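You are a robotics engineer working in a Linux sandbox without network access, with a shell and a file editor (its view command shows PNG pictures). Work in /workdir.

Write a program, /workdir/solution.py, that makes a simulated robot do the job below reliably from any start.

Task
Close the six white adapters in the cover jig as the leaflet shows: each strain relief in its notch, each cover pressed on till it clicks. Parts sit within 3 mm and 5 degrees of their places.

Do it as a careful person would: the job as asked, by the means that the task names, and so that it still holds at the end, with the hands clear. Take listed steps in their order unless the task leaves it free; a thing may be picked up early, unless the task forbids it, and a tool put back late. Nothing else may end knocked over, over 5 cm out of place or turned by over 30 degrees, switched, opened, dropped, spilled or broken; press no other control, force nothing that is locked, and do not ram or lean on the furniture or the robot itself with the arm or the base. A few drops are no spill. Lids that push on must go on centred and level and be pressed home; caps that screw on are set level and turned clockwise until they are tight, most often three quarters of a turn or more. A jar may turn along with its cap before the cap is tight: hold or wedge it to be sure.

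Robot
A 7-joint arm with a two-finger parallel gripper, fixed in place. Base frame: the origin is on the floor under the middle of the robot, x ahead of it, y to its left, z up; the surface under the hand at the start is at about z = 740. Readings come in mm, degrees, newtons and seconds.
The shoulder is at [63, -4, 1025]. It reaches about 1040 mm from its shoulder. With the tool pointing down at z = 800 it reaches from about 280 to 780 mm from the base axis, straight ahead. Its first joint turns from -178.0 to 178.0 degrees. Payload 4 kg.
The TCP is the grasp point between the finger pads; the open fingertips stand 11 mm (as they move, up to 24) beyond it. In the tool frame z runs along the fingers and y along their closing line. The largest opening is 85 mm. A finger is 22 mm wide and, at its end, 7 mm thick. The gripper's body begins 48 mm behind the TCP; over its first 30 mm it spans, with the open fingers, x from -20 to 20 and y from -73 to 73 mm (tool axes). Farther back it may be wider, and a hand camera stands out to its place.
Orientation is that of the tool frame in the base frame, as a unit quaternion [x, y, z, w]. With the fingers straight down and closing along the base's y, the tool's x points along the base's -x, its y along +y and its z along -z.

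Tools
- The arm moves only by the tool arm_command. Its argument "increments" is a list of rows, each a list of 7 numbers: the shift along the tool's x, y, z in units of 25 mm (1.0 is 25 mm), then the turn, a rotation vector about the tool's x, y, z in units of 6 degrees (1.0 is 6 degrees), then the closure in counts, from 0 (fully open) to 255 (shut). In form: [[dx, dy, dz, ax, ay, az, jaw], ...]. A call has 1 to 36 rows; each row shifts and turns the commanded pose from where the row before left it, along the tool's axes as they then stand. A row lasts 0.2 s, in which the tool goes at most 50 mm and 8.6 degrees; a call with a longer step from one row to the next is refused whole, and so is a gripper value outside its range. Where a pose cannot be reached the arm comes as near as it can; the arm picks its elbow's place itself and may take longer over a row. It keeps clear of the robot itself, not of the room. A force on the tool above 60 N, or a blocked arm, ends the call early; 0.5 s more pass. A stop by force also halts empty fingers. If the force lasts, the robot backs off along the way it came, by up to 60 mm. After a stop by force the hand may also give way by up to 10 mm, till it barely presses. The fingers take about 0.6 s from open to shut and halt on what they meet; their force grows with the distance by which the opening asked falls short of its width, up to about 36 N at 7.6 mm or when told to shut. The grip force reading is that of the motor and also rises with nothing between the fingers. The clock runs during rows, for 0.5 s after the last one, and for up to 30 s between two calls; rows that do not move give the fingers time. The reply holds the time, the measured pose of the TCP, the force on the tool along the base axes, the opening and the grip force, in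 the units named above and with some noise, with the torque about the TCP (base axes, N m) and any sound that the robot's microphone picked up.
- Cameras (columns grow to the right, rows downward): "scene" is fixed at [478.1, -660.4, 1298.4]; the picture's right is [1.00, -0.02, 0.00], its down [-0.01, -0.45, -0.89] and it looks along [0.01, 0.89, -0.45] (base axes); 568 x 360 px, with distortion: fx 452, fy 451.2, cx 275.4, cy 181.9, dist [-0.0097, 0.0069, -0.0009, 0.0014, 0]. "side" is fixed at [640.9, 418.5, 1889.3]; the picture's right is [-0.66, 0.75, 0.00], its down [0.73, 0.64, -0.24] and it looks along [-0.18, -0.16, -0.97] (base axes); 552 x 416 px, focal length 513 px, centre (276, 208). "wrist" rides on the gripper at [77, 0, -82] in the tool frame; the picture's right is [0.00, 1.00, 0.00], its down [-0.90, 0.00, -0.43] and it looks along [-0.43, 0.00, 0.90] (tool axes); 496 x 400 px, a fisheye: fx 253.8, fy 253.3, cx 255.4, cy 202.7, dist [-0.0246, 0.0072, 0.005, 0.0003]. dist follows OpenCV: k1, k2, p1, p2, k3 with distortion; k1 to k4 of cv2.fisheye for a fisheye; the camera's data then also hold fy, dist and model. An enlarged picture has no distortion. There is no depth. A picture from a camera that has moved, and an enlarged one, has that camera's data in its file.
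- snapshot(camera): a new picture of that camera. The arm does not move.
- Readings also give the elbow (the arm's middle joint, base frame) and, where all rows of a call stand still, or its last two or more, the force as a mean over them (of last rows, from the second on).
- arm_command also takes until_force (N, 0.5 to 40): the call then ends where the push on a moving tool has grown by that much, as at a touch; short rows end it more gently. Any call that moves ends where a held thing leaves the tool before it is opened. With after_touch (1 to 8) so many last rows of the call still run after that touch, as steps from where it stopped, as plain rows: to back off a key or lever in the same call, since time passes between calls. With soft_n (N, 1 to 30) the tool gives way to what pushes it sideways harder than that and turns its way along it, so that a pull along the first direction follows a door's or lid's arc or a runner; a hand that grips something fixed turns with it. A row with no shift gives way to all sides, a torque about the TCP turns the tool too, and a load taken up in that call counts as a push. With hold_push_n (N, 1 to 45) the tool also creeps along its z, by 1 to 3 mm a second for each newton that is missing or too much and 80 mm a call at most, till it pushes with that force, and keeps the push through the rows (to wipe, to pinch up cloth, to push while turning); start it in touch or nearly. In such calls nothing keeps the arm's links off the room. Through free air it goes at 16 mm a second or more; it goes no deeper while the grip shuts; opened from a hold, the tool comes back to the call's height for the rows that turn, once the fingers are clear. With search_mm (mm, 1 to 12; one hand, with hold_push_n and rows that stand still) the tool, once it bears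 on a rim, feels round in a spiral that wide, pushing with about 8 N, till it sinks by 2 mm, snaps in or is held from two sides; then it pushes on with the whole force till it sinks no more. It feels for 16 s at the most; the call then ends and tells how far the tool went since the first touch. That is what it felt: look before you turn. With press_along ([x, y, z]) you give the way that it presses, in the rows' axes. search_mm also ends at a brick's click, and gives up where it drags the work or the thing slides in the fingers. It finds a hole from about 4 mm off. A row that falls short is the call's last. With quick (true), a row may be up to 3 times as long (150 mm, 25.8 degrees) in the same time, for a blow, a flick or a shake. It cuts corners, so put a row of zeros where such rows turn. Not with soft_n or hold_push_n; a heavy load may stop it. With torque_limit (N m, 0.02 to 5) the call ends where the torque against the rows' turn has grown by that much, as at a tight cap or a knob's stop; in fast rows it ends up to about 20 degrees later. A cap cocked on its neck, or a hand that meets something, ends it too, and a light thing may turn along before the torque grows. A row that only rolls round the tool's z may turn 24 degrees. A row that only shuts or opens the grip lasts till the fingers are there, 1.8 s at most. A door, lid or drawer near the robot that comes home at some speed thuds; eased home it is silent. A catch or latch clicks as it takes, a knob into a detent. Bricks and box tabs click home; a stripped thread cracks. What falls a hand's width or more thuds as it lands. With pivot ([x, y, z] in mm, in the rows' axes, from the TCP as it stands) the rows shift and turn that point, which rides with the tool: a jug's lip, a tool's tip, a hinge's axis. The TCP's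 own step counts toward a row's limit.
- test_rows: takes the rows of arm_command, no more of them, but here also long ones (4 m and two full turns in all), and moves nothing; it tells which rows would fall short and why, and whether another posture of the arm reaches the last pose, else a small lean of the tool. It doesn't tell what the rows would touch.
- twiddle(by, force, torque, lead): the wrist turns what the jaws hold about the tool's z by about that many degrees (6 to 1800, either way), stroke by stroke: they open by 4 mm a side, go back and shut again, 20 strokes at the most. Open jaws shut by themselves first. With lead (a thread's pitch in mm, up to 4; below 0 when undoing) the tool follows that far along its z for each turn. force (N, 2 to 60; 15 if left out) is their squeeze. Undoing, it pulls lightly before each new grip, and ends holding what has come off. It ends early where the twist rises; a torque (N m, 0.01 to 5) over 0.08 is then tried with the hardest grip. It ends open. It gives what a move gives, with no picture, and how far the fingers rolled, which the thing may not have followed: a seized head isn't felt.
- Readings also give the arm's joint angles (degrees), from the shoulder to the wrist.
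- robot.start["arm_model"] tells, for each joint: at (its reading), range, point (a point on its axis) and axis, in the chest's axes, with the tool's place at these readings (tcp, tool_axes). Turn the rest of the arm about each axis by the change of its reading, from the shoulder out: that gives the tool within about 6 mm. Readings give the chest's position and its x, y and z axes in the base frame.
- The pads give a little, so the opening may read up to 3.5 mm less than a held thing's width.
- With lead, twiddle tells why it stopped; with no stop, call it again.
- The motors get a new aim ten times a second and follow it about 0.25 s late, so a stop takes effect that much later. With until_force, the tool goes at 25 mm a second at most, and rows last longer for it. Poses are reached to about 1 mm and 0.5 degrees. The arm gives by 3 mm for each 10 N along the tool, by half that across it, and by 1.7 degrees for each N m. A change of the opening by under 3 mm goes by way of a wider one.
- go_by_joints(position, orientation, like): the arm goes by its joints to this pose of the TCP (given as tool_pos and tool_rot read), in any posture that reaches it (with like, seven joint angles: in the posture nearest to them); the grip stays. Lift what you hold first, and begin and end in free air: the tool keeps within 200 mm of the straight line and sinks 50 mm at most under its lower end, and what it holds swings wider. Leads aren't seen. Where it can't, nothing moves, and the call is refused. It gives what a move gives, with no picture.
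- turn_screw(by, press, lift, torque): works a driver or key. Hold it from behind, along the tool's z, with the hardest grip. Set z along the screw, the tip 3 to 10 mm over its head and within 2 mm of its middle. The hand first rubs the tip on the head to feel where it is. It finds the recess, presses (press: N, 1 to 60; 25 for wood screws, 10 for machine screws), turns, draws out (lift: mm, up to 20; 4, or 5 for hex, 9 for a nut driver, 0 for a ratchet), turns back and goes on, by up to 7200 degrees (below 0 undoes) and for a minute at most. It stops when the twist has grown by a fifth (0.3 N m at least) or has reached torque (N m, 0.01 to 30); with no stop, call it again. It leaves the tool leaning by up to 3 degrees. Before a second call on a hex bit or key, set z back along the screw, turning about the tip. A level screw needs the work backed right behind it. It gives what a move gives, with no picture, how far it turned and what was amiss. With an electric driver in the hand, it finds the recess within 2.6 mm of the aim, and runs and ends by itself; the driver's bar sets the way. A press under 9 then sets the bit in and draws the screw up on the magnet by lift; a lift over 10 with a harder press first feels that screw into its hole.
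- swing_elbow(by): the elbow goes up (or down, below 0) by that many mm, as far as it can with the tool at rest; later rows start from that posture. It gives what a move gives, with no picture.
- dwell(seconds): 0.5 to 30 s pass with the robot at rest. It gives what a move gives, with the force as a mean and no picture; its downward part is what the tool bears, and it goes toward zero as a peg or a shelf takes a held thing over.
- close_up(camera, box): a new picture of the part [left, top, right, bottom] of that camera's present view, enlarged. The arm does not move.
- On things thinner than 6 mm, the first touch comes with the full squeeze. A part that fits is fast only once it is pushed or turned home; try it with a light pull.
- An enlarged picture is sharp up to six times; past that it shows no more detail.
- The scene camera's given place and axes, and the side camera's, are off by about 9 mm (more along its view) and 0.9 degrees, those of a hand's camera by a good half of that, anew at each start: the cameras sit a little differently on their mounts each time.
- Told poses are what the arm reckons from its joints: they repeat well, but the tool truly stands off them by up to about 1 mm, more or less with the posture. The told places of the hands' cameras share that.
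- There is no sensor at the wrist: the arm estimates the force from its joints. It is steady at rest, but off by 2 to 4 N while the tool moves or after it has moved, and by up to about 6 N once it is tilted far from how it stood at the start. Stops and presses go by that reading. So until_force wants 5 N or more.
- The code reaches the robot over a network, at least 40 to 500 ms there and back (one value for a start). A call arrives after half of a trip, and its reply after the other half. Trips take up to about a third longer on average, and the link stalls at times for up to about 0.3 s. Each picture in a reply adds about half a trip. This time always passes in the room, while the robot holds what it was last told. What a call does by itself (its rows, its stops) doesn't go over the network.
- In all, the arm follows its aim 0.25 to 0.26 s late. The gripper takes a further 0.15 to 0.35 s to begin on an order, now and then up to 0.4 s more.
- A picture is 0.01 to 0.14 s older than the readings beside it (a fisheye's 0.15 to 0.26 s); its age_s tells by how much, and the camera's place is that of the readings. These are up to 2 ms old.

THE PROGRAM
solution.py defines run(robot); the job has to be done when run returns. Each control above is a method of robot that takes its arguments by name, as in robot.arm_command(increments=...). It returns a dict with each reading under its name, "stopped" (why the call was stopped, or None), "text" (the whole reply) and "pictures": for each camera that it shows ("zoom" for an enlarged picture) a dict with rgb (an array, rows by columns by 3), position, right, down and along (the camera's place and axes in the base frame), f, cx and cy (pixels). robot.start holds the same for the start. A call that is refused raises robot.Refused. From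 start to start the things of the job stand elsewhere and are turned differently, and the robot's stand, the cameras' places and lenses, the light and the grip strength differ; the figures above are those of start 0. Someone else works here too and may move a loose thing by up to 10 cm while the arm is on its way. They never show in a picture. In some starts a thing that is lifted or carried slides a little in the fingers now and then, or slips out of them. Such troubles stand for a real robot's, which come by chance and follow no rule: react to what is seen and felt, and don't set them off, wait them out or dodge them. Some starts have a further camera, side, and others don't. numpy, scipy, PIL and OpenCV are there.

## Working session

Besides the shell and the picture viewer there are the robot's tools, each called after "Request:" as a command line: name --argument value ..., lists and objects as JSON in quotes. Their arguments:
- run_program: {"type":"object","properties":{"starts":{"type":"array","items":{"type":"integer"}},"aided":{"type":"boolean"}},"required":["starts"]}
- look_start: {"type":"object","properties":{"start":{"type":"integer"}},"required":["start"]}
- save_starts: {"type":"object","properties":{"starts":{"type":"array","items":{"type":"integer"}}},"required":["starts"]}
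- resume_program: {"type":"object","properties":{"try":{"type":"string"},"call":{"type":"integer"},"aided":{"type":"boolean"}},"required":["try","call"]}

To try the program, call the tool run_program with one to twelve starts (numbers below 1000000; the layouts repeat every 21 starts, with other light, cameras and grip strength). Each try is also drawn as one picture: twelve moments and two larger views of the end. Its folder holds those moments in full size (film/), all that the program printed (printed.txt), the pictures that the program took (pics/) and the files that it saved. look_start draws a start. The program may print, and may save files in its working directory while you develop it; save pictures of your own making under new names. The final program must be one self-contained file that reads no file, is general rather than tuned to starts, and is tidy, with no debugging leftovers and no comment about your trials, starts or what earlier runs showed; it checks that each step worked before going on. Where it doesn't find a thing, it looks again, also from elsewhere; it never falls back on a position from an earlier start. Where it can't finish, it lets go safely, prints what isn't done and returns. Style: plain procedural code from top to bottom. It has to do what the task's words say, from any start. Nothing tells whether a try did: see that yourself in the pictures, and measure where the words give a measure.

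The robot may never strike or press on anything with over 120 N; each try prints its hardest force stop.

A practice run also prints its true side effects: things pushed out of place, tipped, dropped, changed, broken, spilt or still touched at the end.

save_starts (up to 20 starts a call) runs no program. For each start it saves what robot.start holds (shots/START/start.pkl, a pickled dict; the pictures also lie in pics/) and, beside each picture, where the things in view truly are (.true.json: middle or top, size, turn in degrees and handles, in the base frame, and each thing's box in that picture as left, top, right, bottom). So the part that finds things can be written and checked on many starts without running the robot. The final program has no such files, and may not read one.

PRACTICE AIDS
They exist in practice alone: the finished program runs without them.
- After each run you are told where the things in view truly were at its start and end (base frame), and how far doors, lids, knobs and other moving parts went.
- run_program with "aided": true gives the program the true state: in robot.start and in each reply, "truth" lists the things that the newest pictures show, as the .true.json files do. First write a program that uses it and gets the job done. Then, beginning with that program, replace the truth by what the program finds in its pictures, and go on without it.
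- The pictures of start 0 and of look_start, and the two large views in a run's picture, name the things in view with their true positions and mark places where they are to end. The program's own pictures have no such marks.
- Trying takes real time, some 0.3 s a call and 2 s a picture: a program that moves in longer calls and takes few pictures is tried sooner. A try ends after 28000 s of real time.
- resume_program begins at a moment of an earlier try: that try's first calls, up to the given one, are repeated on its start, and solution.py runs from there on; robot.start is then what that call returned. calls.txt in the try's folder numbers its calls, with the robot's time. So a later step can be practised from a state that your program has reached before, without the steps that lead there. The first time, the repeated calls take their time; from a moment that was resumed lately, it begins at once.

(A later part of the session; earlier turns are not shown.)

```bash
cd /workdir; for d in runs/044_*; do echo $d; grep -E '@ DROP|Setb|Not done|closed\.|^== (shift|nudge|turn)|left the' $d/printed.txt|cut -c1-220; done
```

```text
runs/044_start126
@ DROP 2 call 200 from [-10. 168.  73.  11.  -0.   0.] closed [0] -> ['[-11. 164.  43.] yaw 11 tilt 6']
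Setback: test drop
== shift_cover ([-9.45 162.11 53.72 11.1 1.09 6.18], [0 0 5.02 0 -0 0], [60 360 11 20 0 0]) t=320.9 call 213
== shift_cover ([147.88 307.42 10.3 63.68 -0 0], [-2.62 0 7.3 0 16 0], [80 340 11 60 0 0]) t=406.1 call 278
@ DROP 5 call 339 from [  -5. -215.   74.   -0.    0.   -0.] closed [0, 1, 2] -> []
Setback: test drop
== shift_cover ([132.27 -402.36 10.48 126.68 -0 0], [4.47 -0 7.9 180 28 0], [0 -340 11 100 0 0]) t=662.1 call 465
6 of 6 adapters are closed.
runs/044_start129
@ DROP 2 call 204 from [ -4. 128.  74.   0.   0.   0.] closed [0] -> []
Setback: test drop
== shift_cover ([125.19 373.62 10.12 149.25 -0 0], [1.33 -0 6.36 180 8 0], [100 360 11 140 0 0]) t=344.9 call 230
@ DROP 5 call 318 from [  -8. -194.   74.  -18.   -0.    0.] closed [0, 1, 3, 5] -> []
Setback: test drop
== shift_cover ([-10.03 -180.62 51.87 -13.08 8.98 -21.66], [15 -2.52 4.8 0 -0 10], [-140 -340 11 340 0 0]) t=492.5 call 332
== shift_cover ([204.29 -423.82 9.99 -42.68 -0 0], [-4.47 0 7.9 0 28 0], [80 -340 11 320 0 0]) t=587.2 call 409
6 of 6 adapters are closed.
runs/044_start134
@ DROP 2 call 200 from [-16. 184.  74.  28.   0.   0.] closed [0] -> ['[-17. 180.  46.] yaw 27 tilt 7']
Setback: test drop
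== shift_cover ([-17.11 180.18 55.52 26.7 3.43 6.39], [0 0 5.02 0 -0 0], [-160 320 11 20 0 0]) t=361.8 call 212
@ DROP 5 call 321 from [ -25. -241.   76.   15.    0.   -0.] closed [0, 1, 2] -> []
Setback: test drop
== shift_cover ([-7.32 -399.8 11.13 148.63 -0 0], [0 0 5.02 180 -0 0], [0 -400 11 180 0 0]) t=569.6 call 353
== shift_cover ([-7.21 -283.95 18.48 -0.65 0.11 17.77], [-1.33 -3.71 11.54 -1.4 7.88 10.1], [0 -340 11 0 0 0]) t=650.5 call 400
== shift_cover ([191.98 -350.3 10.72 3.79 -0 0], [-4.47 0 7.9 0 28 0], [40 -360 11 0 0 0]) t=720.1 call 445
@ DROP 8 call 475 from [ -2. -62.  76.   0.   0.   0.] closed [0, 1, 2, 4, 5] -> ['[ -2. -66.  29.] yaw 0 tilt 26']
Setback: test drop
Setback: no cover can be taken as it lies
Setback: no cover can be taken as it lies
Setback: no cover can be taken as it lies
Setback: no cover can be taken as it lies
Setback: no cover can be taken as it lies
Setback: no cover can be taken as it lies
Setback: no cover can be taken as it lies
Setback: no cover can be taken as it lies
Setback: no cover can be taken as it lies
Setback: no cover can be taken as it lies
Setback: no cover can be taken as it lies
Setback: no cover can be taken as it lies
Not done: adapter 4 is not closed.
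5 of 6 adapters are closed.
runs/044_start137
== shift_cover ([179.12 396.38 11.17 -9.39 -0 0], [-4.47 0 7.9 0 28 0], [100 360 11 0 0 0]) t=358.0 call 187
@ DROP 2 call 217 from [ 24. 188.  74.  -0.  -0.  -0.] closed [0] -> ['[ 25. 180.  33.] yaw 1 tilt 42']
Setback: test drop
== shift_cover ([27.85 175.09 40.41 8.67 -9.03 40.49], [38.43 2.99 7.46 4.01 21.65 -10.77], [-40 340 11 0 0 0]) t=434.1 call 229
== shift_cover ([197.47 277.55 10.96 8.25 -0 0], [10.53 0 7.9 0 28 0], [140 300 11 0 0 0]) t=571.3 call 292
@ DROP 5 call 353 from [ -84. -275.   75.  -86.   -0.    0.] closed [0, 1, 2] -> []
Setback: test drop
== shift_cover ([-88.26 -273.39 25.34 -83.34 -5.22 23.52], [0 0 5.02 0 -0 0], [-180 280 11 280 0 0]) t=711.0 call 367
@ DROP 8 call 560 from [-105.  140.   74.  -46.   -0.    0.] closed [0, 1, 2, 4, 5] -> []
Setback: test drop
== shift_cover ([-109.91 130.9 31.04 -55.98 9.21 34.58], [0 2.52 4.8 180 -0 10], [-80 340 11 280 0 0]) t=1064.2 call 576
6 of 6 adapters are closed.
runs/044_start143
@ DROP 2 call 200 from [-48. 283.  74. -80.   0.  -0.] closed [0] -> ['[-41. 280.  24.] yaw -77 tilt 27']
Setback: test drop
== shift_cover ([-41.76 284.72 32.36 -77.44 26.83 -0.02], [0 0 5.02 0 -0 0], [40 340 11 280 0 0]) t=396.3 call 212
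@ DROP 5 call 311 from [ -61. -280.   75.   45.   -0.   -0.] closed [0, 1, 2] -> []
Setback: test drop
== shift_cover ([-60.36 -281.13 28.08 40.34 12.02 15.05], [0 0 5.02 0 -0 0], [160 280 11 40 0 0]) t=597.4 call 325
== shift_cover ([55.77 -387.7 11.06 86.66 -0 0], [15 0 5.02 0 -0 0], [40 -380 11 80 0 0]) t=665.1 call 367
== shift_cover ([184.8 -379.57 10.62 156.26 -0 0], [3.57 -0 7.72 180 22 0], [80 -340 11 180 0 0]) t=750.4 call 414
Setback: the fingers did not close squarely on a cover
== shift_cover ([88.73 -365.67 11.17 154.96 -0 0], [15 -0 5.02 180 -0 0], [80 -340 11 180 0 0]) t=796.7 call 442
@ DROP 8 call 511 from [ -0. 280.  74.  40.   0.  -0.] closed [0, 1, 2, 4, 5] -> []
Setback: test drop
== shift_cover ([-16.45 287.85 30.55 33.2 -4.59 -50.87], [0 0 5.02 0 -0 0], [-20 340 11 40 0 0]) t=945.9 call 527
6 of 6 adapters are closed.
runs/044_start145
== shift_cover ([-153.25 399.1 10.14 -122.95 -0 0], [0 0 5.02 180 -0 0], [-160 400 11 260 0 0]) t=281.3 call 163
Setback: a cover is no longer where it was
@ DROP 2 call 243 from [ -5. 134.  74.   1.  -0.   0.] closed [0] -> ['[  1. 148.  29.] yaw -9 tilt 24']
Setback: test drop
Setback: no cover can be taken as it lies
Setback: no cover can be taken as it lies
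Setback: no cover can be taken as it lies
== nudge_cover ([169.87 293.44 9.29 -92.08 -0 0], [216.92 294.73 19.89 345 48 0 206.93 295.09 19.89 345 48 0 201.93 295.27]) t=450.4 call 291
== nudge_cover ([149.99 293.39 9.66 -92.43 -0 0], [196.01 312.36 21.47 0 37 0 186.02 312.78 21.47 0 37 0 183.45 313.23]) t=482.2 call 306
== shift_cover ([1.11 149.7 37.48 -9.19 0.04 -24.03], [40.67 -3.71 11.54 -1.4 7.88 10.1], [-20 340 11 0 0 0]) t=512.8 call 321
Setback: the hand did not get where it should (stopped in row 4: the force on the tool changed by as much as was asked; the commanded pose now lies on the row's line, as far along as the tool got)
Setback: no cover can be taken as it lies
Setback: no cover can be taken as it lies
Setback: no cover can be taken as it lies
== shift_cover ([-141.45 -390.14 10.89 139.04 -0 0], [0 0 5.02 180 -0 0], [-140 -400 11 100 0 0]) t=566.1 call 374
== shift_cover ([81.07 -409.94 9.96 117.91 -0 0], [3.57 -0 7.72 180 22 0], [0 -360 11 120 0 0]) t=677.4 call 446
@ DROP 5 call 476 from [  -3. -183.   75.   53.    0.    0.] closed [0, 4, 5] -> ['[  1. 148.  29.] yaw -9 tilt 24', '[  -3. -182.   46.] yaw 52 tilt 0']
Setback: test drop
== shift_cover ([-3.96 -183.06 55.54 52.26 -0.03 -0], [0 0 5.02 0 -0 0], [-120 -340 11 60 0 0]) t=749.1 call 490
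Setback: no cover can be taken as it lies
Setback: no cover can be taken as it lies
Setback: no cover can be taken as it lies
Setback: no cover can be taken as it lies
Setback: no cover can be taken as it lies
Setback: no cover can be taken as it lies
Setback: no cover can be taken as it lies
== shift_cover ([1.17 150.37 37.95 -9.35 -0.18 -23.89], [40.67 -3.71 11.54 -1.4 7.88 10.1], [-20 340 11 0 0 0]) t=949.6 call 669
Setback: the fingers did not close squarely on a cover
== shift_cover ([6.63 139.69 35.56 2.4 -4.47 -8.59], [-15 0 10.52 0 -0 0], [-20 340 11 0 0 0]) t=978.6 call 692
Setback: a finger met something on its way down to a cover
== shift_cover ([6.3 139.74 35.51 2.41 -4.38 -8.6], [-15 0 10.52 0 -0 0], [-20 340 11 0 0 0]) t=1001.0 call 712
Not done: adapter 2 is not closed.
Not done: adapter 3 is not closed.
4 of 6 adapters are closed.
```

```bash
cd /workdir; sed -n 1,480p src/main.py
```

```text
"""Close the six adapters in the cover jig: first all strain reliefs, then all covers.

Lengths are in mm, angles in degrees. A pose is [x, y, z, heading, tilt, roll].
Poses are reckoned in the jig's frame: its origin is the middle of the plate's top,
x points toward the leaflet, y to the left and z up. Each part has its x toward the
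end that faces the leaflet when it is fitted. The hand has its origin at the TCP,
x toward its camera and z toward the wrist; a tilt leans the fingertips forward.
"""
import functools
import itertools
import re

import cv2
import numpy as np
from scipy.optimize import least_squares
from scipy.spatial.transform import Rotation

# The jig and what stands round it.
TABLE_IN_BASE = 740.0
TABLE = -8.0
PITCH = 86.0
LEAFLET_WIDTH, LEAFLET_HEIGHT, LEAFLET_LEAN = 420.0, 297.0, 20.0

# An adapter, from the middle of its foot. The bright capacitor tops serve as marks.
TRANSFORMER = np.array([-9.5, 2.7, 32.0])
MARKS = np.array([[-34.62, 10.55, 25.4], [-36.04, -1.7, 25.4], [23, 22, 21.3], [10, 22, 21.3]])
MARK_RADII = (4.25, 4.25, 2.3, 2.3)
RELIEF_SEAT = np.array([-51.0, -16.3, 17.4, 0, 0, 0])
COVER_SEAT = np.array([0.0, 0.0, 37.7, 0, 0, 0])

# A strain relief, from the middle of its groove: places along it and its half widths there.
RELIEF_OUTLINE = ((-17.6, -16.7, -5.5, -5.4, -3.9, -3.85, -2.4, -1.2, 1.2, 2.4, 3.85),
                  (2.1, 2.5, 3.7, 4.2, 4.2, 4.85, 4.85, 2.8, 2.8, 4.85, 4.85))
FLANGE = 4.85

# Its way from beside the wall over it into the notch. The lead keeps any bend it is given,
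# and would hold the relief askew if it were lifted any higher.
RELIEF_HOP = np.array([[-7, 0, 8.5, 0, 0, 0], [0, 0, 8.5, 0, 0, 0]], float)

# How far it is turned past square to take out a heading, a tilt or a roll.
OVERBEND = np.array([0, 0, 0, 3.0, 14.0, 8.0])

# A cover, from the middle of its top. Boxes are (back, front, half width).
COVER_LENGTH, COVER_WIDTH, COVER_HEIGHT = 104.0, 58.0, 19.0
LABEL = (-11.0, 39.0, 18.0)
BARCODE = (-8.0, 0.0, 14.5)
COVER_SPREAD = 62.0
CARRY_HEIGHT = 80.0

# The arm and the hand.
SHOULDER_IN_BASE = np.array([60.0, 0.0, 1025.0])
UPPER_ARM, FOREARM, HAND_LENGTH = 420.8, 314.4, 309.5
FLIP = np.array([0.0, 0, 0, 0, 0, 180])
JAW_OPEN, JAW_COVER, JAW_STRAY, JAW_RELIEF, JAW_SHUT = 0, 20, 50, 195, 255
COVER_OPENING, STRAY_OPENING = 79.0, 68.5
TILTS = (0, 8, 16, 22, 28, 33, 38, 43, 48)

# What is left of a cover's pose in the hand once the shutting fingers have centred and levelled it.
CLAMPED = np.array([1, 0, 1, 1, 1, 0])

state = {}


class Setback(Exception):
    """A step did not go as it should."""


# ---------------------------------------------------------------- poses

def make(x=0.0, y=0.0, z=0.0, heading=0.0, tilt=0.0, roll=0.0):
    return np.array([x, y, z, heading, tilt, roll], float)


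def wrap(angle):
    return (angle + 180.0) % 360.0 - 180.0


def axes(pose):
    angles = (pose[..., 3:] * [1, -1, 1]).reshape(-1, 3)
    return Rotation.from_euler("ZYX", angles, degrees=True).as_matrix().reshape(pose.shape[:-1] + (3, 3))


def pose_from(position, matrix):
    angles = Rotation.from_matrix(matrix.reshape(-1, 3, 3)).as_euler("ZYX", degrees=True)
    return np.concatenate([position, angles.reshape(np.shape(position)) * [1, -1, 1]], -1)


def join(outer, inner):
    """The pose of something that has the pose inner within the frame outer."""
    matrix = axes(outer)
    return pose_from(outer[..., :3] + (matrix @ inner[..., :3, None])[..., 0], matrix @ axes(inner))


def inverse(pose):
    matrix = axes(pose).T
    return pose_from(-matrix @ pose[:3], matrix)


def within(frame, pose):
    return join(inverse(frame), pose)


def placed(pose, points):
    return pose[:3] + np.asarray(points, float) @ axes(pose).T


def raised(pose, by):
    return pose + make(z=by)


def at_height(pose, z):
    return raised(pose, z - pose[2])


def apart(a, b):
    return np.hypot(a[0] - b[0], a[1] - b[1])


def lean(pose):
    return np.degrees(np.arccos(np.clip(axes(pose)[2, 2], -1, 1)))


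def shoulder():
    return placed(inverse(state["jig"]), SHOULDER_IN_BASE)


def azimuth(pose):
    x, y, _ = shoulder()
    return np.degrees(np.arctan2(pose[1] - y, pose[0] - x))


def between(start, goal, step=40.0, swing=7.5):
    """Poses after start up to goal, turning the way that keeps the wrist off its stop."""
    start, goal = start.copy(), goal.copy()
    for pose in (start, goal):
        pose[3] = azimuth(pose) + wrap(pose[3] - azimuth(pose))
    change = goal - start
    count = max(1, np.linalg.norm(change[:3]) / step, np.linalg.norm(change[3:]) / swing)
    return start + np.linspace(0, 1, int(np.ceil(count)) + 1)[1:, None] * change


# ---------------------------------------------------------------- room for the arm

def tip_reach(opening):
    """How far the fingertips stand beyond the TCP."""
    return np.sqrt(57.5 ** 2 - (opening / 2 - 5.6) ** 2) - 33.0


def hand_balls(opening, held=None):
    """The hand, and a cover held at that pose, as balls (x, y, z, radius)."""
    tip, half = -tip_reach(opening), opening / 2
    balls = [(0, 0, 65, 25), (80, 0, 88, 28), (0, 0, HAND_LENGTH, 55)]
    balls += [(0, 0, z, 42) for z in range(115, 270, 35)]
    for side in (-1, 1):
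        balls += [(x, side * (half + 3.5), tip + z, 4) for x in (-8, 0, 8) for z in (4, 12)]
        balls += [(0, side * (half + 5), tip + 30, 13), (0, side * (half + 14), tip + 55, 17),
                  (0, side * 50, 63, 23), (-44, side * 8, 72, 16), (55, side * 20, 143, 32)]
    if held is not None:
        corners = [(x, y, -9.5) for x in (-44, 0, 44) for y in (-21, 21)]
        balls += [(*point, 10) for point in placed(held, corners)]
    return np.array(balls, float)


def obstacles(covers=()):
    """What stands on the table, as boxes (pose of the middle, half sizes)."""
    boxes = [(make(-11, 0, -4), (86, 263, 4)), (make(state["wall"] + 100, 0, 0), (100, 2000, 2000))]
    for index, adapter in enumerate(state["adapters"]):
        half = 19 if index in state["closed"] else 16.5
        boxes += [(raised(adapter, half), (52, 29, half)), (raised(adapter, 5), (60, 39, 5))]
    behind = make(100, 0, LEAFLET_HEIGHT / 2 - 50)
    boxes.append((join(state["leaflet"], behind), (100, state["leaflet width"] / 2, LEAFLET_HEIGHT / 2 + 50)))
    for cover in covers:
        boxes.append((join(cover, make(z=-COVER_HEIGHT / 2)), (COVER_LENGTH / 2, COVER_WIDTH / 2, COVER_HEIGHT / 2)))
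    return boxes


def distance_to(boxes, points):
    nearest = np.full(points.shape[:-1], np.inf)
    for pose, half in boxes:
        beyond = np.abs((points - pose[:3]) @ axes(pose)) - half
        distance = np.linalg.norm(np.maximum(beyond, 0), axis=-1) + np.minimum(beyond.max(-1), 0)
        nearest = np.minimum(nearest, distance)
    return nearest


def angle_about(axis, start, end):
    return np.degrees(np.arctan2((np.cross(start, end) * axis).sum(-1), (start * end).sum(-1)))


def slack(poses, balls, boxes):
    """For each hand pose the least margin of reach, wrist joints and clearance; below 0 it won't do."""
    matrix = axes(poses)
    wrist = poses[:, :3] + HAND_LENGTH * matrix[:, :, 2]
    out = wrist - shoulder()
    span = np.linalg.norm(out, axis=1)
    out /= span[:, None]
    hinge = np.cross([0, 0, 1], out)
    hinge /= np.linalg.norm(hinge, axis=1)[:, None]
    bend = np.arccos(np.clip((FOREARM ** 2 + span ** 2 - UPPER_ARM ** 2) / (2 * FOREARM * span), -1, 1))
    forearm = np.cos(bend)[:, None] * out + np.sin(bend)[:, None] * np.cross(hinge, out)
    fingers = -matrix[:, :, 2]
    wrist_hinge = np.cross(forearm, fingers)
    wrist_bend = np.degrees(np.arccos(np.clip((forearm * fingers).sum(1), -1, 1)))
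    margins = [UPPER_ARM + FOREARM - 10 - span, span - 270, wrist_bend - 12, 112 - wrist_bend,
               150 - np.abs(angle_about(forearm, hinge, wrist_hinge)),
               160 - np.abs(angle_about(fingers, wrist_hinge, matrix[:, :, 1]))]
    centres = poses[:, None, :3] + balls[:, :3] @ matrix.transpose(0, 2, 1)
    arm = wrist[:, None] - np.array([60, 120, 180])[:, None] * forearm[:, None]
    margins += [(distance_to(boxes, centres) - balls[:, 3] - 4).min(1), (distance_to(boxes, arm) - 55).min(1),
                (centres[..., 2] - balls[:, 3] - TABLE - 1).min(1)]
    return np.min(margins, 0)


def route(start, goal, covers=(), opening=85.0, held=None):
    """Waypoints that go up, across and down to goal, and the least margin on the way across."""
    first, last = (at_height(pose, max(pose[2], CARRY_HEIGHT)) for pose in (start, goal))
    detours = [[]]
    for height in sorted({first[2], last[2]}, reverse=True):
        level = [at_height(first, height), at_height(last, height)]
        detours.append(level)
        for back, tilt in itertools.product((0, -70), (90, 30, 15, 0) if held is None else (90,)):
            drawn_in = [make(min(p[0], back), *p[1:4], min(p[4], tilt), p[5]) for p in level]
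            detours += [drawn_in[:1], drawn_in[1:], drawn_in]
        for back, out in ((0, 70), (-50, 70), (-50, 0)):
            aside = [p + make(back, out * np.sign(p[1])) for p in level]
            detours += [aside[:1], aside[1:], aside]
    detours.append([at_height(pose, max(first[2], last[2]) + 45) for pose in (first, last)])
    balls, boxes = hand_balls(opening, held), obstacles(covers)
    best = None
    for detour in detours:
        way = [first, *detour, last]
        margin = slack(np.vstack([between(a, b, 20.0) for a, b in zip(way, way[1:])]), balls, boxes).min()
        if best is None or margin > best[1] + 1:
            best = way + [goal], margin
        if margin >= 0:
            break
    return best


# ---------------------------------------------------------------- moving

def note(reply):
    """Keep the newest readings, and whether the latch under the hand was heard to take or to spring open."""
    before = state["hand"]
    if "tool_pos" in reply:
        tool = pose_from(reply["tool_pos"], Rotation.from_quat(reply["tool_rot"]).as_matrix())
        state["hand"] = join(tool, FLIP)
        state["opening"] = reply["grip_width"]
    heard = " ".join(line for line in reply["text"].splitlines() if line.startswith("heard"))
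    for sound in re.findall("snap|click|pop", heard):
        distances = [apart(adapter, hand()) for adapter in state["adapters"]]
        if min(distances, default=np.inf) < 80 and apart(before, state["hand"]) < 20:
            (state["closed"].discard if sound == "pop" else state["closed"].add)(int(np.argmin(distances)))
    return reply


def hand():
    return within(state["jig"], state["hand"])


def move(goals, step=40.0, still=1, force=None):
    """Go through the goals in straight lines. Returns why the arm stopped early, or None."""
    rows, here = [], hand()
    for goal in goals:
        if np.abs(within(here, goal)).max() < 0.2:
            continue
        for pose in between(here, goal, step):
            change = within(join(here, FLIP), join(pose, FLIP))
            spin = Rotation.from_matrix(axes(change)).as_rotvec(degrees=True)
            rows.append([*(change[:3] / 25), *(spin / 6)])
            here = pose
        rows.append([0] * 6)
    rows = [[*map(float, row), state["jaw"]] for row in rows + [[0] * 6] * still]
    guard = {} if force is None else {"until_force": force}
    for first in range(0, len(rows), 36):
        reply = note(state["robot"].arm_command(increments=rows[first:first + 36], **guard))
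        if reply["stopped"]:
            if state["jaw"] == JAW_SHUT and "left the tool" in reply["stopped"]:
                grip(JAW_RELIEF if state["opening"] < 20 else JAW_COVER)
            return reply["stopped"]
    return None


def go(goals, step=40.0, force=None):
    """A move that has to arrive."""
    stopped = move(goals, step, force=force)
    if not stopped and np.linalg.norm(hand()[:3] - goals[-1][:3]) > 8:
        stopped = move(goals[-1:], step, force=force)
    if np.linalg.norm(hand()[:3] - goals[-1][:3]) > (2 if stopped else 8) or "left the tool" in (stopped or ""):
        raise Setback(f"the hand did not get where it should ({stopped})")


def travel(goal, held=None):
    opening = np.interp(state["jaw"], (JAW_OPEN, JAW_RELIEF, JAW_SHUT), (85, 20, 0)) if held is None else COVER_WIDTH
    way, margin = route(hand(), goal, state["loose covers"], opening, held)
    if margin < -12:
        raise Setback("there is no free way for the hand")
    go(way, 40.0 if held is None else 30.0)


def sink(goal, heights):
    """Come down to goal by way of these heights over it; each stage takes out the last one's error."""
    for height in heights:
        go([raised(goal, height)], 4.0, force=9)


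def press(goal, force, step=1.5):
    """Go down toward goal and past it till the hand pushes that hard. Returns its height over goal."""
    beyond = raised(goal, -0.6 * force - 3)
    stopped = move([beyond], step, still=0, force=force)
    reached = hand()
    if not stopped:
        move([raised(reached, reached[2] - beyond[2])], 4.0)
    return reached[2] - goal[2]


def grip(jaw):
    state["jaw"] = jaw
    move([], still=2)


def holding():
    return state["jaw"] == JAW_SHUT and state["opening"] > 3


def rise():
    go([at_height(hand(), max(hand()[2] + 10, CARRY_HEIGHT + 10))], 20.0)


def take_posture(pose):
    """Go by the joints to pose, elbow up and wrist untwisted."""
    robot = state["robot"]
    tool = join(join(state["jig"], pose), FLIP)
    aim = {"position": tool[:3].tolist(), "orientation": Rotation.from_matrix(axes(tool)).as_quat().tolist()}
    try:
        note(robot.go_by_joints(like=[float(wrap(azimuth(pose) + state["jig"][3])), 10, 0, 95, 0, 75, 0], **aim))
    except robot.Refused:
        go([pose])


def let_go():
    """Set down whatever is held, a cover where it was taken, then open the fingers and lift the hand."""
    if holding() and state["opening"] > 20:
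        place, held = state["taken"]
        way, margin = route(hand(), raised(place, 25), state["loose covers"], COVER_WIDTH, held)
        move(way if margin > -12 else [], 30.0)
    if holding():
        move([at_height(hand(), TABLE)], 3.0, still=0, force=7)
        grip(JAW_COVER if state["opening"] > 20 else JAW_RELIEF)
    rise()


# ---------------------------------------------------------------- seeing

def view_of(picture):
    matrix = np.column_stack([picture["right"], picture["down"], picture["along"]])
    return dict(picture, told=pose_from(picture["position"], matrix))


def snapshot():
    return view_of(note(state["robot"].snapshot(camera="wrist"))["pictures"]["wrist"])


def close_up(centre, radius):
    """An enlarged wrist picture of the place within radius of centre."""
    wide = dict(state["wrist"], told=join(state["hand"], state["eye"]))
    rim = project(wide, centre[:3] + radius * np.array([[1, 0, 0], [-1, 0, 0], [0, 1, 0], [0, -1, 0]]))
    half = int(np.clip(np.ptp(rim, axis=0).max() / 2, 41, 150))
    size = np.array(wide["rgb"].shape[1::-1])
    u, v = np.clip((rim.min(0) + rim.max(0)) / 2, half, size - half).astype(int).tolist()
    reply = state["robot"].close_up(camera="wrist", box=[u - half, v - half, u + half, v + half])
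    return view_of(note(reply)["pictures"]["zoom"])


def camera(view, mount=None):
    return join(within(state["jig"], view["told"]), state["mount"] if mount is None else mount)


def project(view, points, mount=None):
    eye = camera(view, mount)
    x, y, z = np.moveaxis((points - eye[:3]) @ axes(eye), -1, 0)
    if view.get("model") == "fisheye":
        radius = np.maximum(np.hypot(x, y), 1e-9)
        angle = np.minimum(np.arctan2(radius, z), 1.6)
        scale = angle * np.polyval([*view["dist"][::-1], 1], angle ** 2) / radius
    else:
        scale = 1 / np.maximum(z, 1e-3)
    return np.stack([view["cx"] + view["f"] * x * scale, view["cy"] + view.get("fy", view["f"]) * y * scale], -1)


def sample(image, pixels):
    pixels = np.clip(pixels, -9, 9999).astype(np.float32)
    return cv2.remap(image, pixels[..., 0], pixels[..., 1], cv2.INTER_LINEAR)


def grid(half_x, half_y, cell):
    """Points of a plane, x growing along the columns and y along the rows."""
    x, y = (np.arange(-int(half / cell), int(half / cell) + 1) * cell for half in (half_x, half_y))
    return np.stack(np.broadcast_arrays(x[None], y[:, None], 0.0), -1)


def whiteness(view):
    return view["rgb"].min(2).astype(np.float32)


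def greyness(view):
    """Bright where there is no colour, in light and in shade alike."""
    rgb = cv2.GaussianBlur(view["rgb"].astype(np.float32), (0, 0), 0.8) + 6
    return np.clip(255 - 800 * np.abs(np.log(rgb[..., 1] / rgb[..., 0])), 0, 255)


def likeness(patch, template):
    """Correlation of template with patch; a faint checker keeps blank parts from scoring."""
    checker = (np.indices(patch.shape).sum(0) % 2 * 12).astype(np.float32)
    return cv2.matchTemplate(patch + checker, template.astype(np.float32), cv2.TM_CCOEFF_NORMED)


def vertex(before, peak, after):
    return 0.5 * (before - after) / np.minimum(before - 2 * peak + after, -1e-9)


def search(view, image, template, cell, pose, reach, headings=(0,), least=0.4):
    """Where template shows in the plane of pose, within reach of it: (score, pose), best first."""
    half = np.array(template.shape[::-1]) // 2
    size = reach + cell * (np.hypot(*half) + 1)
    patch = sample(image, project(view, placed(pose, grid(size, size, cell))))
    middle = patch.shape[0] // 2
    hits = []
    for heading in headings:
        spin = cv2.getRotationMatrix2D((middle, middle), float(heading), 1)
        score = likeness(cv2.warpAffine(patch, spin, patch.shape), template)
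        peaks = (score == cv2.dilate(score, np.ones((9, 9)))) & (score > least)
        for v, u in np.argwhere(peaks[1:-1, 1:-1]) + 1:
            shift = ([u + vertex(*score[v, u - 1:u + 2]), v + vertex(*score[v - 1:v + 2, u])] + half - middle) * cell
            if np.hypot(*shift) <= reach:
                hits.append((float(score[v, u]), heading, shift))
    found = []
    for score, heading, shift in sorted(hits, key=lambda hit: -hit[0])[:400]:
        hit = join(join(pose, make(heading=heading)), make(*shift))
        if all(apart(hit, other) > cell * half.min() * 1.5 for _, other in found):
            found.append((score, hit))
    return found


def camera_over(pose, height):
    """The hand pose that puts the camera at that height straight over pose."""
    eye = join(state["eye"], state["mount"])
    return join(make(*pose[:2], height, pose[3]), make(*-eye[:3]))


# ---------------------------------------------------------------- the jig

def colours(view, points):
    return np.moveaxis(sample(view["rgb"], project(view, points)).astype(np.float32), -1, 0)


def longest_row(centres):
    best = []
    for pair in itertools.permutations(centres, 2):
        row = list(pair)
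        if abs(apart(*pair) - PITCH) > 14:
            continue
        while len(row) < 6:
            expected = row[-1] + (row[-1] - row[0]) / (len(row) - 1)
            nearest = min(centres, key=lambda centre: apart(centre, expected))
            if apart(nearest, expected) > 14:
                break
            row.append(nearest)
        best = max(best, row, key=len)
    return np.array(best)


def transformer_row(view):
    """The longest evenly spaced row of yellow transformers in the picture, as points of the base frame."""
    cell = 3.0
    points = grid(1000, 1000, cell) + [0, 0, TABLE_IN_BASE - TABLE + TRANSFORMER[2]]
    red, green, blue = colours(view, placed(inverse(state["jig"]), points))
    yellowness = cv2.GaussianBlur(np.minimum(red, green) - blue - np.abs(red - green), (0, 0), 1.3)
    rows = []
    for level in (50, 35, 24, 16):
```

```bash
cd /workdir; sed -n 480,940p src/main.py
```

```text
    for level in (50, 35, 24, 16):
        yellow = cv2.morphologyEx((yellowness > level).astype(np.uint8), cv2.MORPH_OPEN, np.ones((6, 6), np.uint8))
        _, _, stats, centres = cv2.connectedComponentsWithStats(yellow)
        areas = stats[:, cv2.CC_STAT_AREA] * cell ** 2
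        rows.append(longest_row(points[0, 0, :2] + centres[(areas > 600) & (areas < 3500)] * cell))
    return max(rows, key=len)


def set_jig(row, height):
    """Lay the jig's frame on a row of transformers; the leads are on the robot's side."""
    middle, along = row.mean(0), row[-1] - row[0]
    ahead = np.array([along[1], -along[0]])
    ahead *= np.sign(ahead @ (middle - SHOULDER_IN_BASE[:2]))
    state["jig"] = join(make(*middle, height, np.degrees(np.arctan2(ahead[1], ahead[0]))), make(*-TRANSFORMER[:2]))
    state["adapters"] = [make(y=PITCH * (2.5 - index)) for index in range(6)]


def lookout(direction):
    """A high hand pose near the robot, in that direction from its shoulder."""
    return join(make(*(shoulder() + [0, 0, 35]), direction), make(380))


def find_jig():
    """Find the whole row of adapters and return the picture from above that shows it."""
    plate = TABLE_IN_BASE - TABLE
    rows = [transformer_row(view_of(picture)) for picture in state["robot"].start["pictures"].values()]
    row = max(rows, key=len)
    go([np.r_[lookout(azimuth(hand()))[:3], hand()[3:]]])
    for direction in (azimuth(row.mean(0)) if len(row) else 0, 0, 50, -50, 100, -100):
        state["jig"] = make()
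        take_posture(lookout(direction))
        if len(row) < 3:
            row = transformer_row(snapshot())
        for _ in range(3):
            if len(row) < 3:
                break
            set_jig(row, plate)
            go([make(-70, 0, 230, 0, 22)])
            view = snapshot()
            row = transformer_row(view)
            if len(row) == 6:
                set_jig(row, plate)
                return view
        row = []
    raise Setback("the jig with its six adapters was not found")


def find_leaflet(view):
    """Fit the leaflet's lower outline; if it doesn't show, keep a wide place free for it."""
    half = LEAFLET_WIDTH / 2
    edges = [((0, y, 0), (0, 0, 4)) for y in np.linspace(-half + 8, half - 8, 16)]
    edges += [((0, side * half, z), (0, -side * 4, 0)) for side in (-1, 1) for z in np.linspace(8, 110, 8)]
    points, inward = np.array(edges, float).transpose(1, 0, 2)
    poses = np.array([make(x, y, TABLE, heading, -LEAFLET_LEAN) for x in range(81, 170, 3)
                      for y in range(-140, 141, 4) for heading in np.arange(-9, 9.1, 1.5)])
    image, turned = whiteness(view), axes(poses).transpose(0, 2, 1)
    inside, outside = (sample(image, project(view, poses[:, None, :3] + (points + way * inward) @ turned))
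                       for way in (1, -1))
    contrast = ((inside - outside) / (inside + outside + 20)).mean(1)
    if contrast.max() > 0.2:
        state["leaflet"], state["leaflet width"] = poses[contrast.argmax()], LEAFLET_WIDTH + 10


def find_marks(view, adapter, reach):
    """The pixels of the capacitor tops of an adapter that stands within reach of that pose, or None."""
    image, cell = whiteness(view), 0.2
    found = []
    for mark, radius in zip(MARKS, MARK_RADII):
        disc = np.clip((radius - np.linalg.norm(grid(radius + 1.2, radius + 1.2, cell), axis=-1)) / 0.4, -1, 1)
        hits = search(view, image, disc, cell, join(adapter, make(*mark)), reach, least=0.8)
        found.append([hit[:3] for _, hit in hits])
    expected = placed(adapter, MARKS)[:, :2] @ [1, 1j]
    for choice in map(np.array, itertools.product(*found)):
        seen = choice[:, :2] @ [1, 1j]
        scale, shift = np.polyfit(expected, seen, 1)
        if abs(scale - 1) < 0.2 and np.abs(scale * expected + shift - seen).max() < 1.2:
            return project(view, choice)
    return None


def fit_adapter(sightings, adapter, mount=None):
    """Fit the adapter's pose to the marks seen, and the camera's mount too if one is given."""
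    def misfit(values):
        points, tried = placed(make(*values[:4]), MARKS), None if mount is None else values[4:]
        errors = [(project(view, points, tried) - marks).ravel() * 160 / view["f"] for view, marks in sightings]
        return np.concatenate(errors + ([] if mount is None else [tried / [80, 80, 80, 8, 8, 8]]))

    fit = least_squares(misfit, np.r_[adapter[:4], [] if mount is None else mount], loss="soft_l1", f_scale=0.2)
    return make(*fit.x[:4]), fit.x[4:], np.sqrt(np.mean(fit.fun ** 2))


def calibrate_camera():
    """Look at one adapter from all round to learn how the camera sits. Returns the plate's height."""
    adapter, sightings, state["mount"] = state["adapters"][2], [], make()
    centre = make(*MARKS.mean(0))
    # Heading, tilt and roll of the hand, how far back from its axis the camera looks, and how far away it is.
    for heading, tilt, roll, back, distance in (
            (0, 0, 0, 5, 230), (0, 0, 0, 25, 160), (0, 0, 22, 15, 170), (80, 0, 0, 5, 160), (80, 24, 0, 25, 170),
            (0, 0, 0, 0, 140), (-80, 24, 0, 25, 170), (-80, 0, 0, 5, 160), (0, 0, -22, 15, 170)):
        target = join(adapter, centre)
        sight = make(*placed(make(*state["eye"][:3], tilt=-back), [0, 0, -distance]))
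        pose = join(make(*target[:3], heading, tilt, roll), inverse(sight))
        if route(hand(), pose)[1] < 0:
            continue
        go([pose])
        view = close_up(target, 55 if sightings else 70)
        marks = find_marks(view, adapter, 20)
        if marks is not None:
            sightings.append((view, marks))
            adapter, state["mount"], error = fit_adapter(sightings, adapter, state["mount"])
    if len(sightings) < 6 or error > 0.3:
        raise Setback("the hand camera could not be calibrated")
    return state["jig"][2] + adapter[2]


def measure_adapter(index):
    for aside, height in ((0, 175), (25, 200), (-25, 230)):
        adapter = state["adapters"][index]
        centre = join(adapter, make(*MARKS.mean(0)))
        travel(camera_over(join(centre, make(10, aside)), height))
        view = close_up(centre, 50)
        marks = find_marks(view, adapter, 9)
        if marks is not None:
            adapter, _, error = fit_adapter([(view, marks)], adapter)
            if error < 0.25 and abs(adapter[2]) < 3:
                state["adapters"][index] = adapter
                return adapter
    raise Setback(f"adapter {index + 1} was not found in its place")


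def survey_jig():
    overview = find_jig()
    height = calibrate_camera()
    row = transformer_row(overview)
    if len(row) == 6:
        set_jig(row, height)
    find_leaflet(overview)


# ---------------------------------------------------------------- strain reliefs

def relief_template(cell, middle, length):
    """The silhouette of that stretch of a relief, seen from above."""
    x, y, _ = np.moveaxis(grid(length / 2, 7.5, cell), -1, 0)
    half = np.interp(x + middle, *RELIEF_OUTLINE, left=1.4, right=-1)
    return cv2.GaussianBlur(np.clip((half - np.abs(y)) / cell + 0.5, 0, 1), (0, 0), 0.2 / cell)


def match_relief(view, pose, reach, swing, middle, length):
    """(score, pose) of the relief that shows best near pose."""
    image, score, pose = greyness(view), 0.0, join(pose, make(middle))
    for cell, step in ((0.4, 4.0), (0.125, 0.5)):
        hits = search(view, image, relief_template(cell, middle, length), cell, pose, reach,
                      np.arange(-swing, swing + 0.1, step))
        if not hits:
            return 0.0, pose
        (score, pose), reach, swing = hits[0], 1.5, 5
    return score, join(pose, make(-middle))


def relief_edges(view, seat):
    """Places along a seated relief's outer part, and its middle and half width there against the brown plate."""
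    cell = 0.08
    points = grid(11, 11, cell) + [-9.5, 0, 0]
    red, green, _ = colours(view, placed(seat, points))
    redness = cv2.GaussianBlur((red - green) / (red + green + 10), (0, 0), 1.2)
    white, brown = np.percentile(redness[:, points[0, :, 0] < -1.5], (10, 60))
    share = np.clip(5 - 6 * (redness - white) / max(brown - white, 0.01), 0, 1)
    _, labels, stats, _ = cv2.connectedComponentsWithStats((share > 0.05).astype(np.uint8))
    stats[0, cv2.CC_STAT_AREA] = 0
    share *= labels == stats[:, cv2.CC_STAT_AREA].argmax()
    return points[0, :, 0], (share * points[..., 1]).sum(0) / np.maximum(share.sum(0), 1), share.sum(0) * cell / 2


def gauge_relief(adapter):
    """How a relief at the notch stands off its seat, from a look from either side; None if it isn't there."""
    seat = join(adapter, RELIEF_SEAT)
    lines, slopes, spans, places = [], [], [], []
    for aside in (50, -50):
        travel(camera_over(join(seat, make(-3, aside)), 150))
        view = close_up(join(seat, make(-8)), 18)
        x, middle, half = relief_edges(view, seat)
        place = x[np.argmax((half > 5.3) & (x > -8))] + RELIEF_OUTLINE[0][-1]
        ribs, flange = np.abs(x - place + 11) < 5, np.abs(x - place + 2.9) < 1
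        if abs(place) > 3.5 or abs(half[ribs].mean() - 3.3) > 0.6:
            return None
        eye = within(seat, camera(view))
        slopes.append(eye[1] / eye[2])
        lines.append(np.polyfit(x[ribs], middle[ribs], 1))
        spans.append(np.percentile((middle + half)[flange], 85) - np.percentile((middle - half)[flange], 15))
        places.append(place)
    (heading, y), (tilt, z) = np.linalg.solve(np.c_[[1, 1], np.negative(slopes)], lines)
    roll = (spans[0] - spans[1]) / (2 * FLANGE * (2 - slopes[0] + slopes[1]))
    return make(np.mean(places), y, z, *np.degrees([heading, tilt, roll]))


def find_relief(adapter):
    """The pose of this adapter's relief, and whether it is at the notch rather than on the plate."""
    seat = join(adapter, RELIEF_SEAT)
    lying = at_height(join(seat, make(-18)), adapter[2] + FLANGE)
    for ahead, aside, radius in ((0, 0, 28), (-8, 18, 48), (-8, -18, 48), (-35, 0, 60)):
        travel(camera_over(join(lying, make(ahead, aside)), 170))
        view = close_up(join(lying, make(ahead)), radius)
        score, relief = match_relief(view, seat, 3.5, 16, -10, 15)
        other, loose = match_relief(view, lying, min(radius, 42), 180, -6, 24)
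        if score > 0.8 and score > other - 0.05:
            return relief, True
        if other > 0.78:
            return loose, False
    raise Setback("a strain relief was not found")


def wire_on_wall(adapter):
    """Whether the red wire lies over the right wall, where the cover would pinch it."""
    travel(camera_over(join(adapter, make(-50, -27)), 160))
    centre = make(-36, -9, 20)
    points = placed(centre, grid(17, 21, 0.2))
    red, green, _ = colours(close_up(join(adapter, centre), 25), placed(adapter, points))
    beyond = np.abs(points[..., :2]) - [COVER_LENGTH / 2 - 7, COVER_WIDTH / 2 - 7]
    depth = 7 - np.linalg.norm(np.maximum(beyond, 0), axis=-1)
    wall = (depth > 0.8) & (depth < 3) & (points[..., 1] < RELIEF_SEAT[1] - 4)
    return (wall & (green + 10 < 0.52 * (red + 10))).sum() > 50


def tuck_wire(adapter):
    """Sweep the wire in over the right wall with shut fingertips."""
    start, end = (join(adapter, make(-35.5, y, 21 + tip_reach(0))) for y in (-44, -22))
    grip(JAW_SHUT)
    travel(raised(start, 28))
    sink(start, (8, 0))
    move([end], 2.0, force=9)
    rise()


def sits_rightly(error, limit):
    angle = np.degrees(Rotation.from_matrix(axes(error)).magnitude())
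    return angle < limit and np.hypot(*error[1:3]) < 2


def pick_relief(relief):
    """Take a relief by the sides of its outer flange. Returns its pose in the hand."""
    grasp = join(relief, make(-13.4, 0, tip_reach(2 * FLANGE) - 2.8))
    state["jaw"] = JAW_RELIEF
    behind = join(grasp, make(-2.5))
    travel(raised(behind, 34))
    sink(behind, (10, 4))
    sink(grasp, (2, 0))
    held = within(hand(), relief) * [1, 0, 1, 0, 0, 0]
    grip(JAW_SHUT)
    if not 6.5 < state["opening"] < 11.5:
        grip(JAW_RELIEF)
        raise Setback("the fingers missed a strain relief")
    return held


def feed_path(relief):
    """A relief's way from the plate to just over its notch, reckoned from its seat.

    It first goes low to the wall, to the right of the notch. That feeds the wire through
    the notch, so that it arches to the left inside, clear of the walls. On top it is
    turned to the right and back, to ease the set that its lead has taken.
    """
    aside, ease = (10, 7) if relief[3] < 0 else (12, 6)
    return np.vstack([make(-20, -aside, -8), make(-7.5, -0.7 * aside, -7), RELIEF_HOP,
                      RELIEF_HOP[1] - make(heading=ease), RELIEF_HOP[1]])


def seat_relief(relief, adapter):
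    """Bring a relief from the plate into its notch, feeling for the place where the wall enters its groove."""
    seat = join(adapter, RELIEF_SEAT)
    held = pick_relief(relief)
    way = join(join(seat, feed_path(within(seat, relief))), inverse(held))
    go([raised(hand(), 3), way[0]], 4.0)
    go(way[1:], 2.0)
    if not holding():
        raise Setback("a strain relief slipped out of the fingers")
    for ahead in (0, -1, 1, -2, 2, 0):
        goal = join(join(seat, make(ahead)), inverse(held))
        go([raised(goal, 6)], 2.0)
        if press(goal, 7, 0.7) < 1.3:
            break
    grip(JAW_RELIEF)
    rise()


def square_relief(adapter, error):
    """Take a seated relief by its flange and turn it past square and back, so that its lead takes a new set.

    The soft pads hold it as askew as it was, but for a large roll, so the hand has to make up the error.
    """
    seat = join(adapter, RELIEF_SEAT + make(error[0]))
    square = -make(0, 0, 0, *error[3:5], np.clip(error[5], -6, 6)) * (np.abs(error) > 1.5)
    past = np.sign(square) * OVERBEND * (np.abs(error) > 2.5)
    start = make(tilt=max(0, -square[4] - past[4]))
    held = pick_relief(join(seat, start + make(0.2, error[1], error[2] if past[4] else 0)))
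    go([join(join(seat, start + turn), inverse(held)) for turn in (square + past, square)], 2.0)
    grip(JAW_RELIEF)
    rise()


def straighten_relief(index, limit):
    """Square a seated relief till it is within limit degrees of its place. Returns what is left of its error."""
    adapter = state["adapters"][index]
    for tries_left in (4, 3, 2, 1, 0):
        error = gauge_relief(adapter)
        if error is None:
            raise Setback(f"the strain relief of adapter {index + 1} is not in its notch")
        if not tries_left or sits_rightly(error, limit):
            return error
        square_relief(adapter, error)


def fit_relief(index):
    """Seat this adapter's relief so that its cover can go on."""
    state["relief tries"][index] += 1
    adapter = measure_adapter(index)
    relief, at_notch = find_relief(adapter)
    if not at_notch:
        seat_relief(relief, adapter)
    for tucks_left in (3, 2, 1, 0):
        error = straighten_relief(index, 5)
        if not tucks_left or not wire_on_wall(adapter):
            break
        tuck_wire(adapter)
    if not sits_rightly(error, 9):
        raise Setback(f"the strain relief of adapter {index + 1} stays askew in its notch")
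    state["reliefs fitted"].add(index)


# ---------------------------------------------------------------- finding covers

def cover_template(cell):
    x, y, _ = np.moveaxis(grid(COVER_LENGTH / 2 + 6, COVER_WIDTH / 2 + 6, cell), -1, 0)
    template = np.full(x.shape, 0.25)
    for (back, front, half), shade in (((-52, 52, 29), 1.0), (LABEL, 0.55), (BARCODE, 0.75)):
        template[(x >= back) & (x <= front) & (np.abs(y) <= half)] = shade
    return cv2.GaussianBlur(template, (0, 0), 0.8)


def fit_label(view, cover, free):
    """Fit the first so many values of a cover's pose to its label's edges; None if they aren't there.

    The label looks the same from either end but for its barcode, which is brighter.
    """
    back, front, half = LABEL
    edges = [((x, side * half, 0), (0, side, 0)) for side in (-1, 1) for x in np.linspace(back + 2, front - 2, 20)]
    edges += [((x, y, 0), (side, 0, 0)) for x, side in ((back, -1), (front, 1))
              for y in np.linspace(2 - half, half - 2, 15)]
    points, outward = np.array(edges, float).transpose(1, 0, 2)
    image, cover = np.log(whiteness(view) + 15), cover.copy()
    for span in (3.0, 2.0, 1.0):
        offsets = np.linspace(-span, span, 41)
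        lines = project(view, placed(cover, points[:, None] + offsets[:, None] * outward[:, None]))
        slope = cv2.GaussianBlur(np.gradient(sample(image, lines), axis=1), (0, 1), 2.5)
        each, best = np.arange(len(points)), slope[:, 1:-1].argmax(1) + 1
        step = (lines[:, -1] - lines[:, 0]) / 40
        seen = lines[each, best] + step * np.clip(vertex(*(slope[each, best + k] for k in (-1, 0, 1))), -1, 1)[:, None]
        along = project(view, placed(cover, points + np.cross(outward, [0, 0, 1]))) - lines[:, 20]
        normal = along[:, ::-1] * [1, -1] / (along ** 2).sum(1)[:, None]

        def misfit(values):
            return ((project(view, placed(np.r_[values, cover[free:]], points)) - seen) * normal).sum(1)

        fit = least_squares(misfit, cover[:free], loss="cauchy", f_scale=span / 8)
        cover[:free] = fit.x
    fitting = (np.abs(fit.fun) < 0.3) & (slope.sum(1) > 0.08)
    if fitting.mean() <= 0.7 or free == 6 and min(edge.mean() for edge in np.split(fitting, [20, 40, 55])) < 0.55:
        return None
    barcode = grid(4, BARCODE[2], 0.5) + [np.mean(BARCODE[:2]), 0, 0]
    either_way = cover, join(cover, make(back + front, heading=180))
    return max(either_way, key=lambda pose: sample(whiteness(view), project(view, placed(pose, barcode))).mean())


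def measure_cover(guess, reach=12, swing=8, heights=(0,)):
    """The pose of the cover near guess, from an enlarged picture; None if there is none."""
    view = close_up(guess, 60 + reach)
    eye = join(hand(), state["eye"])[:3]
    hits = []
    for height in heights:
        plane = guess + make(*(eye - guess[:3]) * height / (eye[2] - guess[2]))
        hits += search(view, whiteness(view), cover_template(1.0), 1.0, plane, reach, np.arange(-swing, swing + 1, 4))
    for _, hit in sorted(hits, key=lambda hit: -hit[0])[:4]:
        for start in (hit, join(hit, make(heading=180))):
            cover = fit_label(view, start, 4) if lean(start) < 0.1 else None
            if cover is None or abs(cover[2] - TABLE - COVER_HEIGHT) > 4:
                cover = fit_label(view, start, 6)
            if cover is not None:
                return cover
    return None


def on_adapter(cover):
    """The index of the adapter that this cover sits on about rightly, or None."""
    for index, adapter in enumerate(state["adapters"]):
        error = within(join(adapter, COVER_SEAT), cover)
        if np.hypot(*error[:2]) < 2.2 and abs(error[2]) < 3.5 and abs(error[3]) < 2.5 and lean(error) < 4:
            return index
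    return None


def is_stray(cover):
    """Whether a cover lies on something or leans against it, as after a fall."""
    return cover[2] > TABLE + COVER_HEIGHT + 5


def covers_beside(side):
    """The covers on the table left (1) or right (-1) of the jig. Also notes where the table is bare."""
    centre = make(0, 380 * side, TABLE + COVER_HEIGHT)
    cells = state["table cells"]
    bare, covers = np.zeros(cells.shape[:2], bool), []
    seats = [join(state["adapters"][index], COVER_SEAT) for index in state["closed"]]
    for x, tilt, top_row in ((-130, 8, 60), (-50, 24, 0)):
        travel(make(x, 330 * side, 215, 15 * side, tilt))
        view = snapshot()
        red, green, blue = colours(view, cells)
        bare |= (green > 1.08 * red + 2) & (green > 0.97 * blue) & (2 * green > 1.1 * (red + blue))
        hits = []
        for plane in (centre, raised(centre, 28)):
            hits += search(view, whiteness(view), cover_template(2.0), 2.0, plane, 340, range(0, 360, 6), least=0.55)
        tried = []
        for _, hit in sorted(hits, key=lambda hit: -hit[0]):
            known = any(apart(hit, other) < 45 for other in covers + tried) or any(apart(hit, s) < 25 for s in seats)
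            if known or project(view, hit[:3])[1] < top_row:
                continue
            tried.append(hit)
            cover = measure_cover(hit, heights=(0, -12, 12))
            if cover is not None:
                covers.append(cover)
    region = cells[..., 1] * side > 80
    state["bare table"][region] = bare[region]
    if bare[region].sum() > 2000:
        state["wall"] = np.percentile(cells[region & bare][:, 0], 99.5)
    return covers


def dark_patches(view):
    """For each patch darker than its surroundings, the corners of the parallelogram most like it, anticlockwise."""
    image = np.log(whiteness(view) + 15)
    darkness = cv2.GaussianBlur(image, (0, 0), 3.5) - cv2.GaussianBlur(image, (0, 0), 1.0)
    for level in (0.008, 0.016, 0.028):
        for contour in cv2.findContours((darkness > level).astype(np.uint8), cv2.RETR_LIST, cv2.CHAIN_APPROX_NONE)[0]:
            moments = cv2.moments(cv2.convexHull(contour))
            area = moments["m00"]
            if 800 < area < 20000 and cv2.contourArea(contour, oriented=True) < 0:
                centre = np.array([moments["m10"], moments["m01"]]) / area
                spread = np.array([[moments["mu20"], moments["mu11"]], [moments["mu11"], moments["mu02"]]])
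                stretch = np.linalg.cholesky(6 * spread / area)
                square = [1, 1j] @ np.linalg.solve(stretch, (contour[:, 0] - centre).T)
                angles = np.angle((square ** 4).sum()) / 4 - np.arange(4) * np.pi / 2
                yield centre + np.c_[np.cos(angles), np.sin(angles)] @ stretch.T


def label_guesses(view):
    """Rough poses of the covers in an enlarged picture, however they lean, from their labels' corners; best first."""
    back, front, half = LABEL
    label = np.array([(back, -half, 0), (front, -half, 0), (front, half, 0), (back, half, 0)])
    lens = np.array([[view["f"], 0, view["cx"]], [0, view["f"], view["cy"]], [0, 0, 1]])
    image, template = whiteness(view), cover_template(1.0)[8:-8, 8:-8]
    top = grid(COVER_LENGTH / 2 - 2, COVER_WIDTH / 2 - 2, 1.0)
    guesses = []
    for corners, turn in itertools.product(dark_patches(view), range(4)):
```

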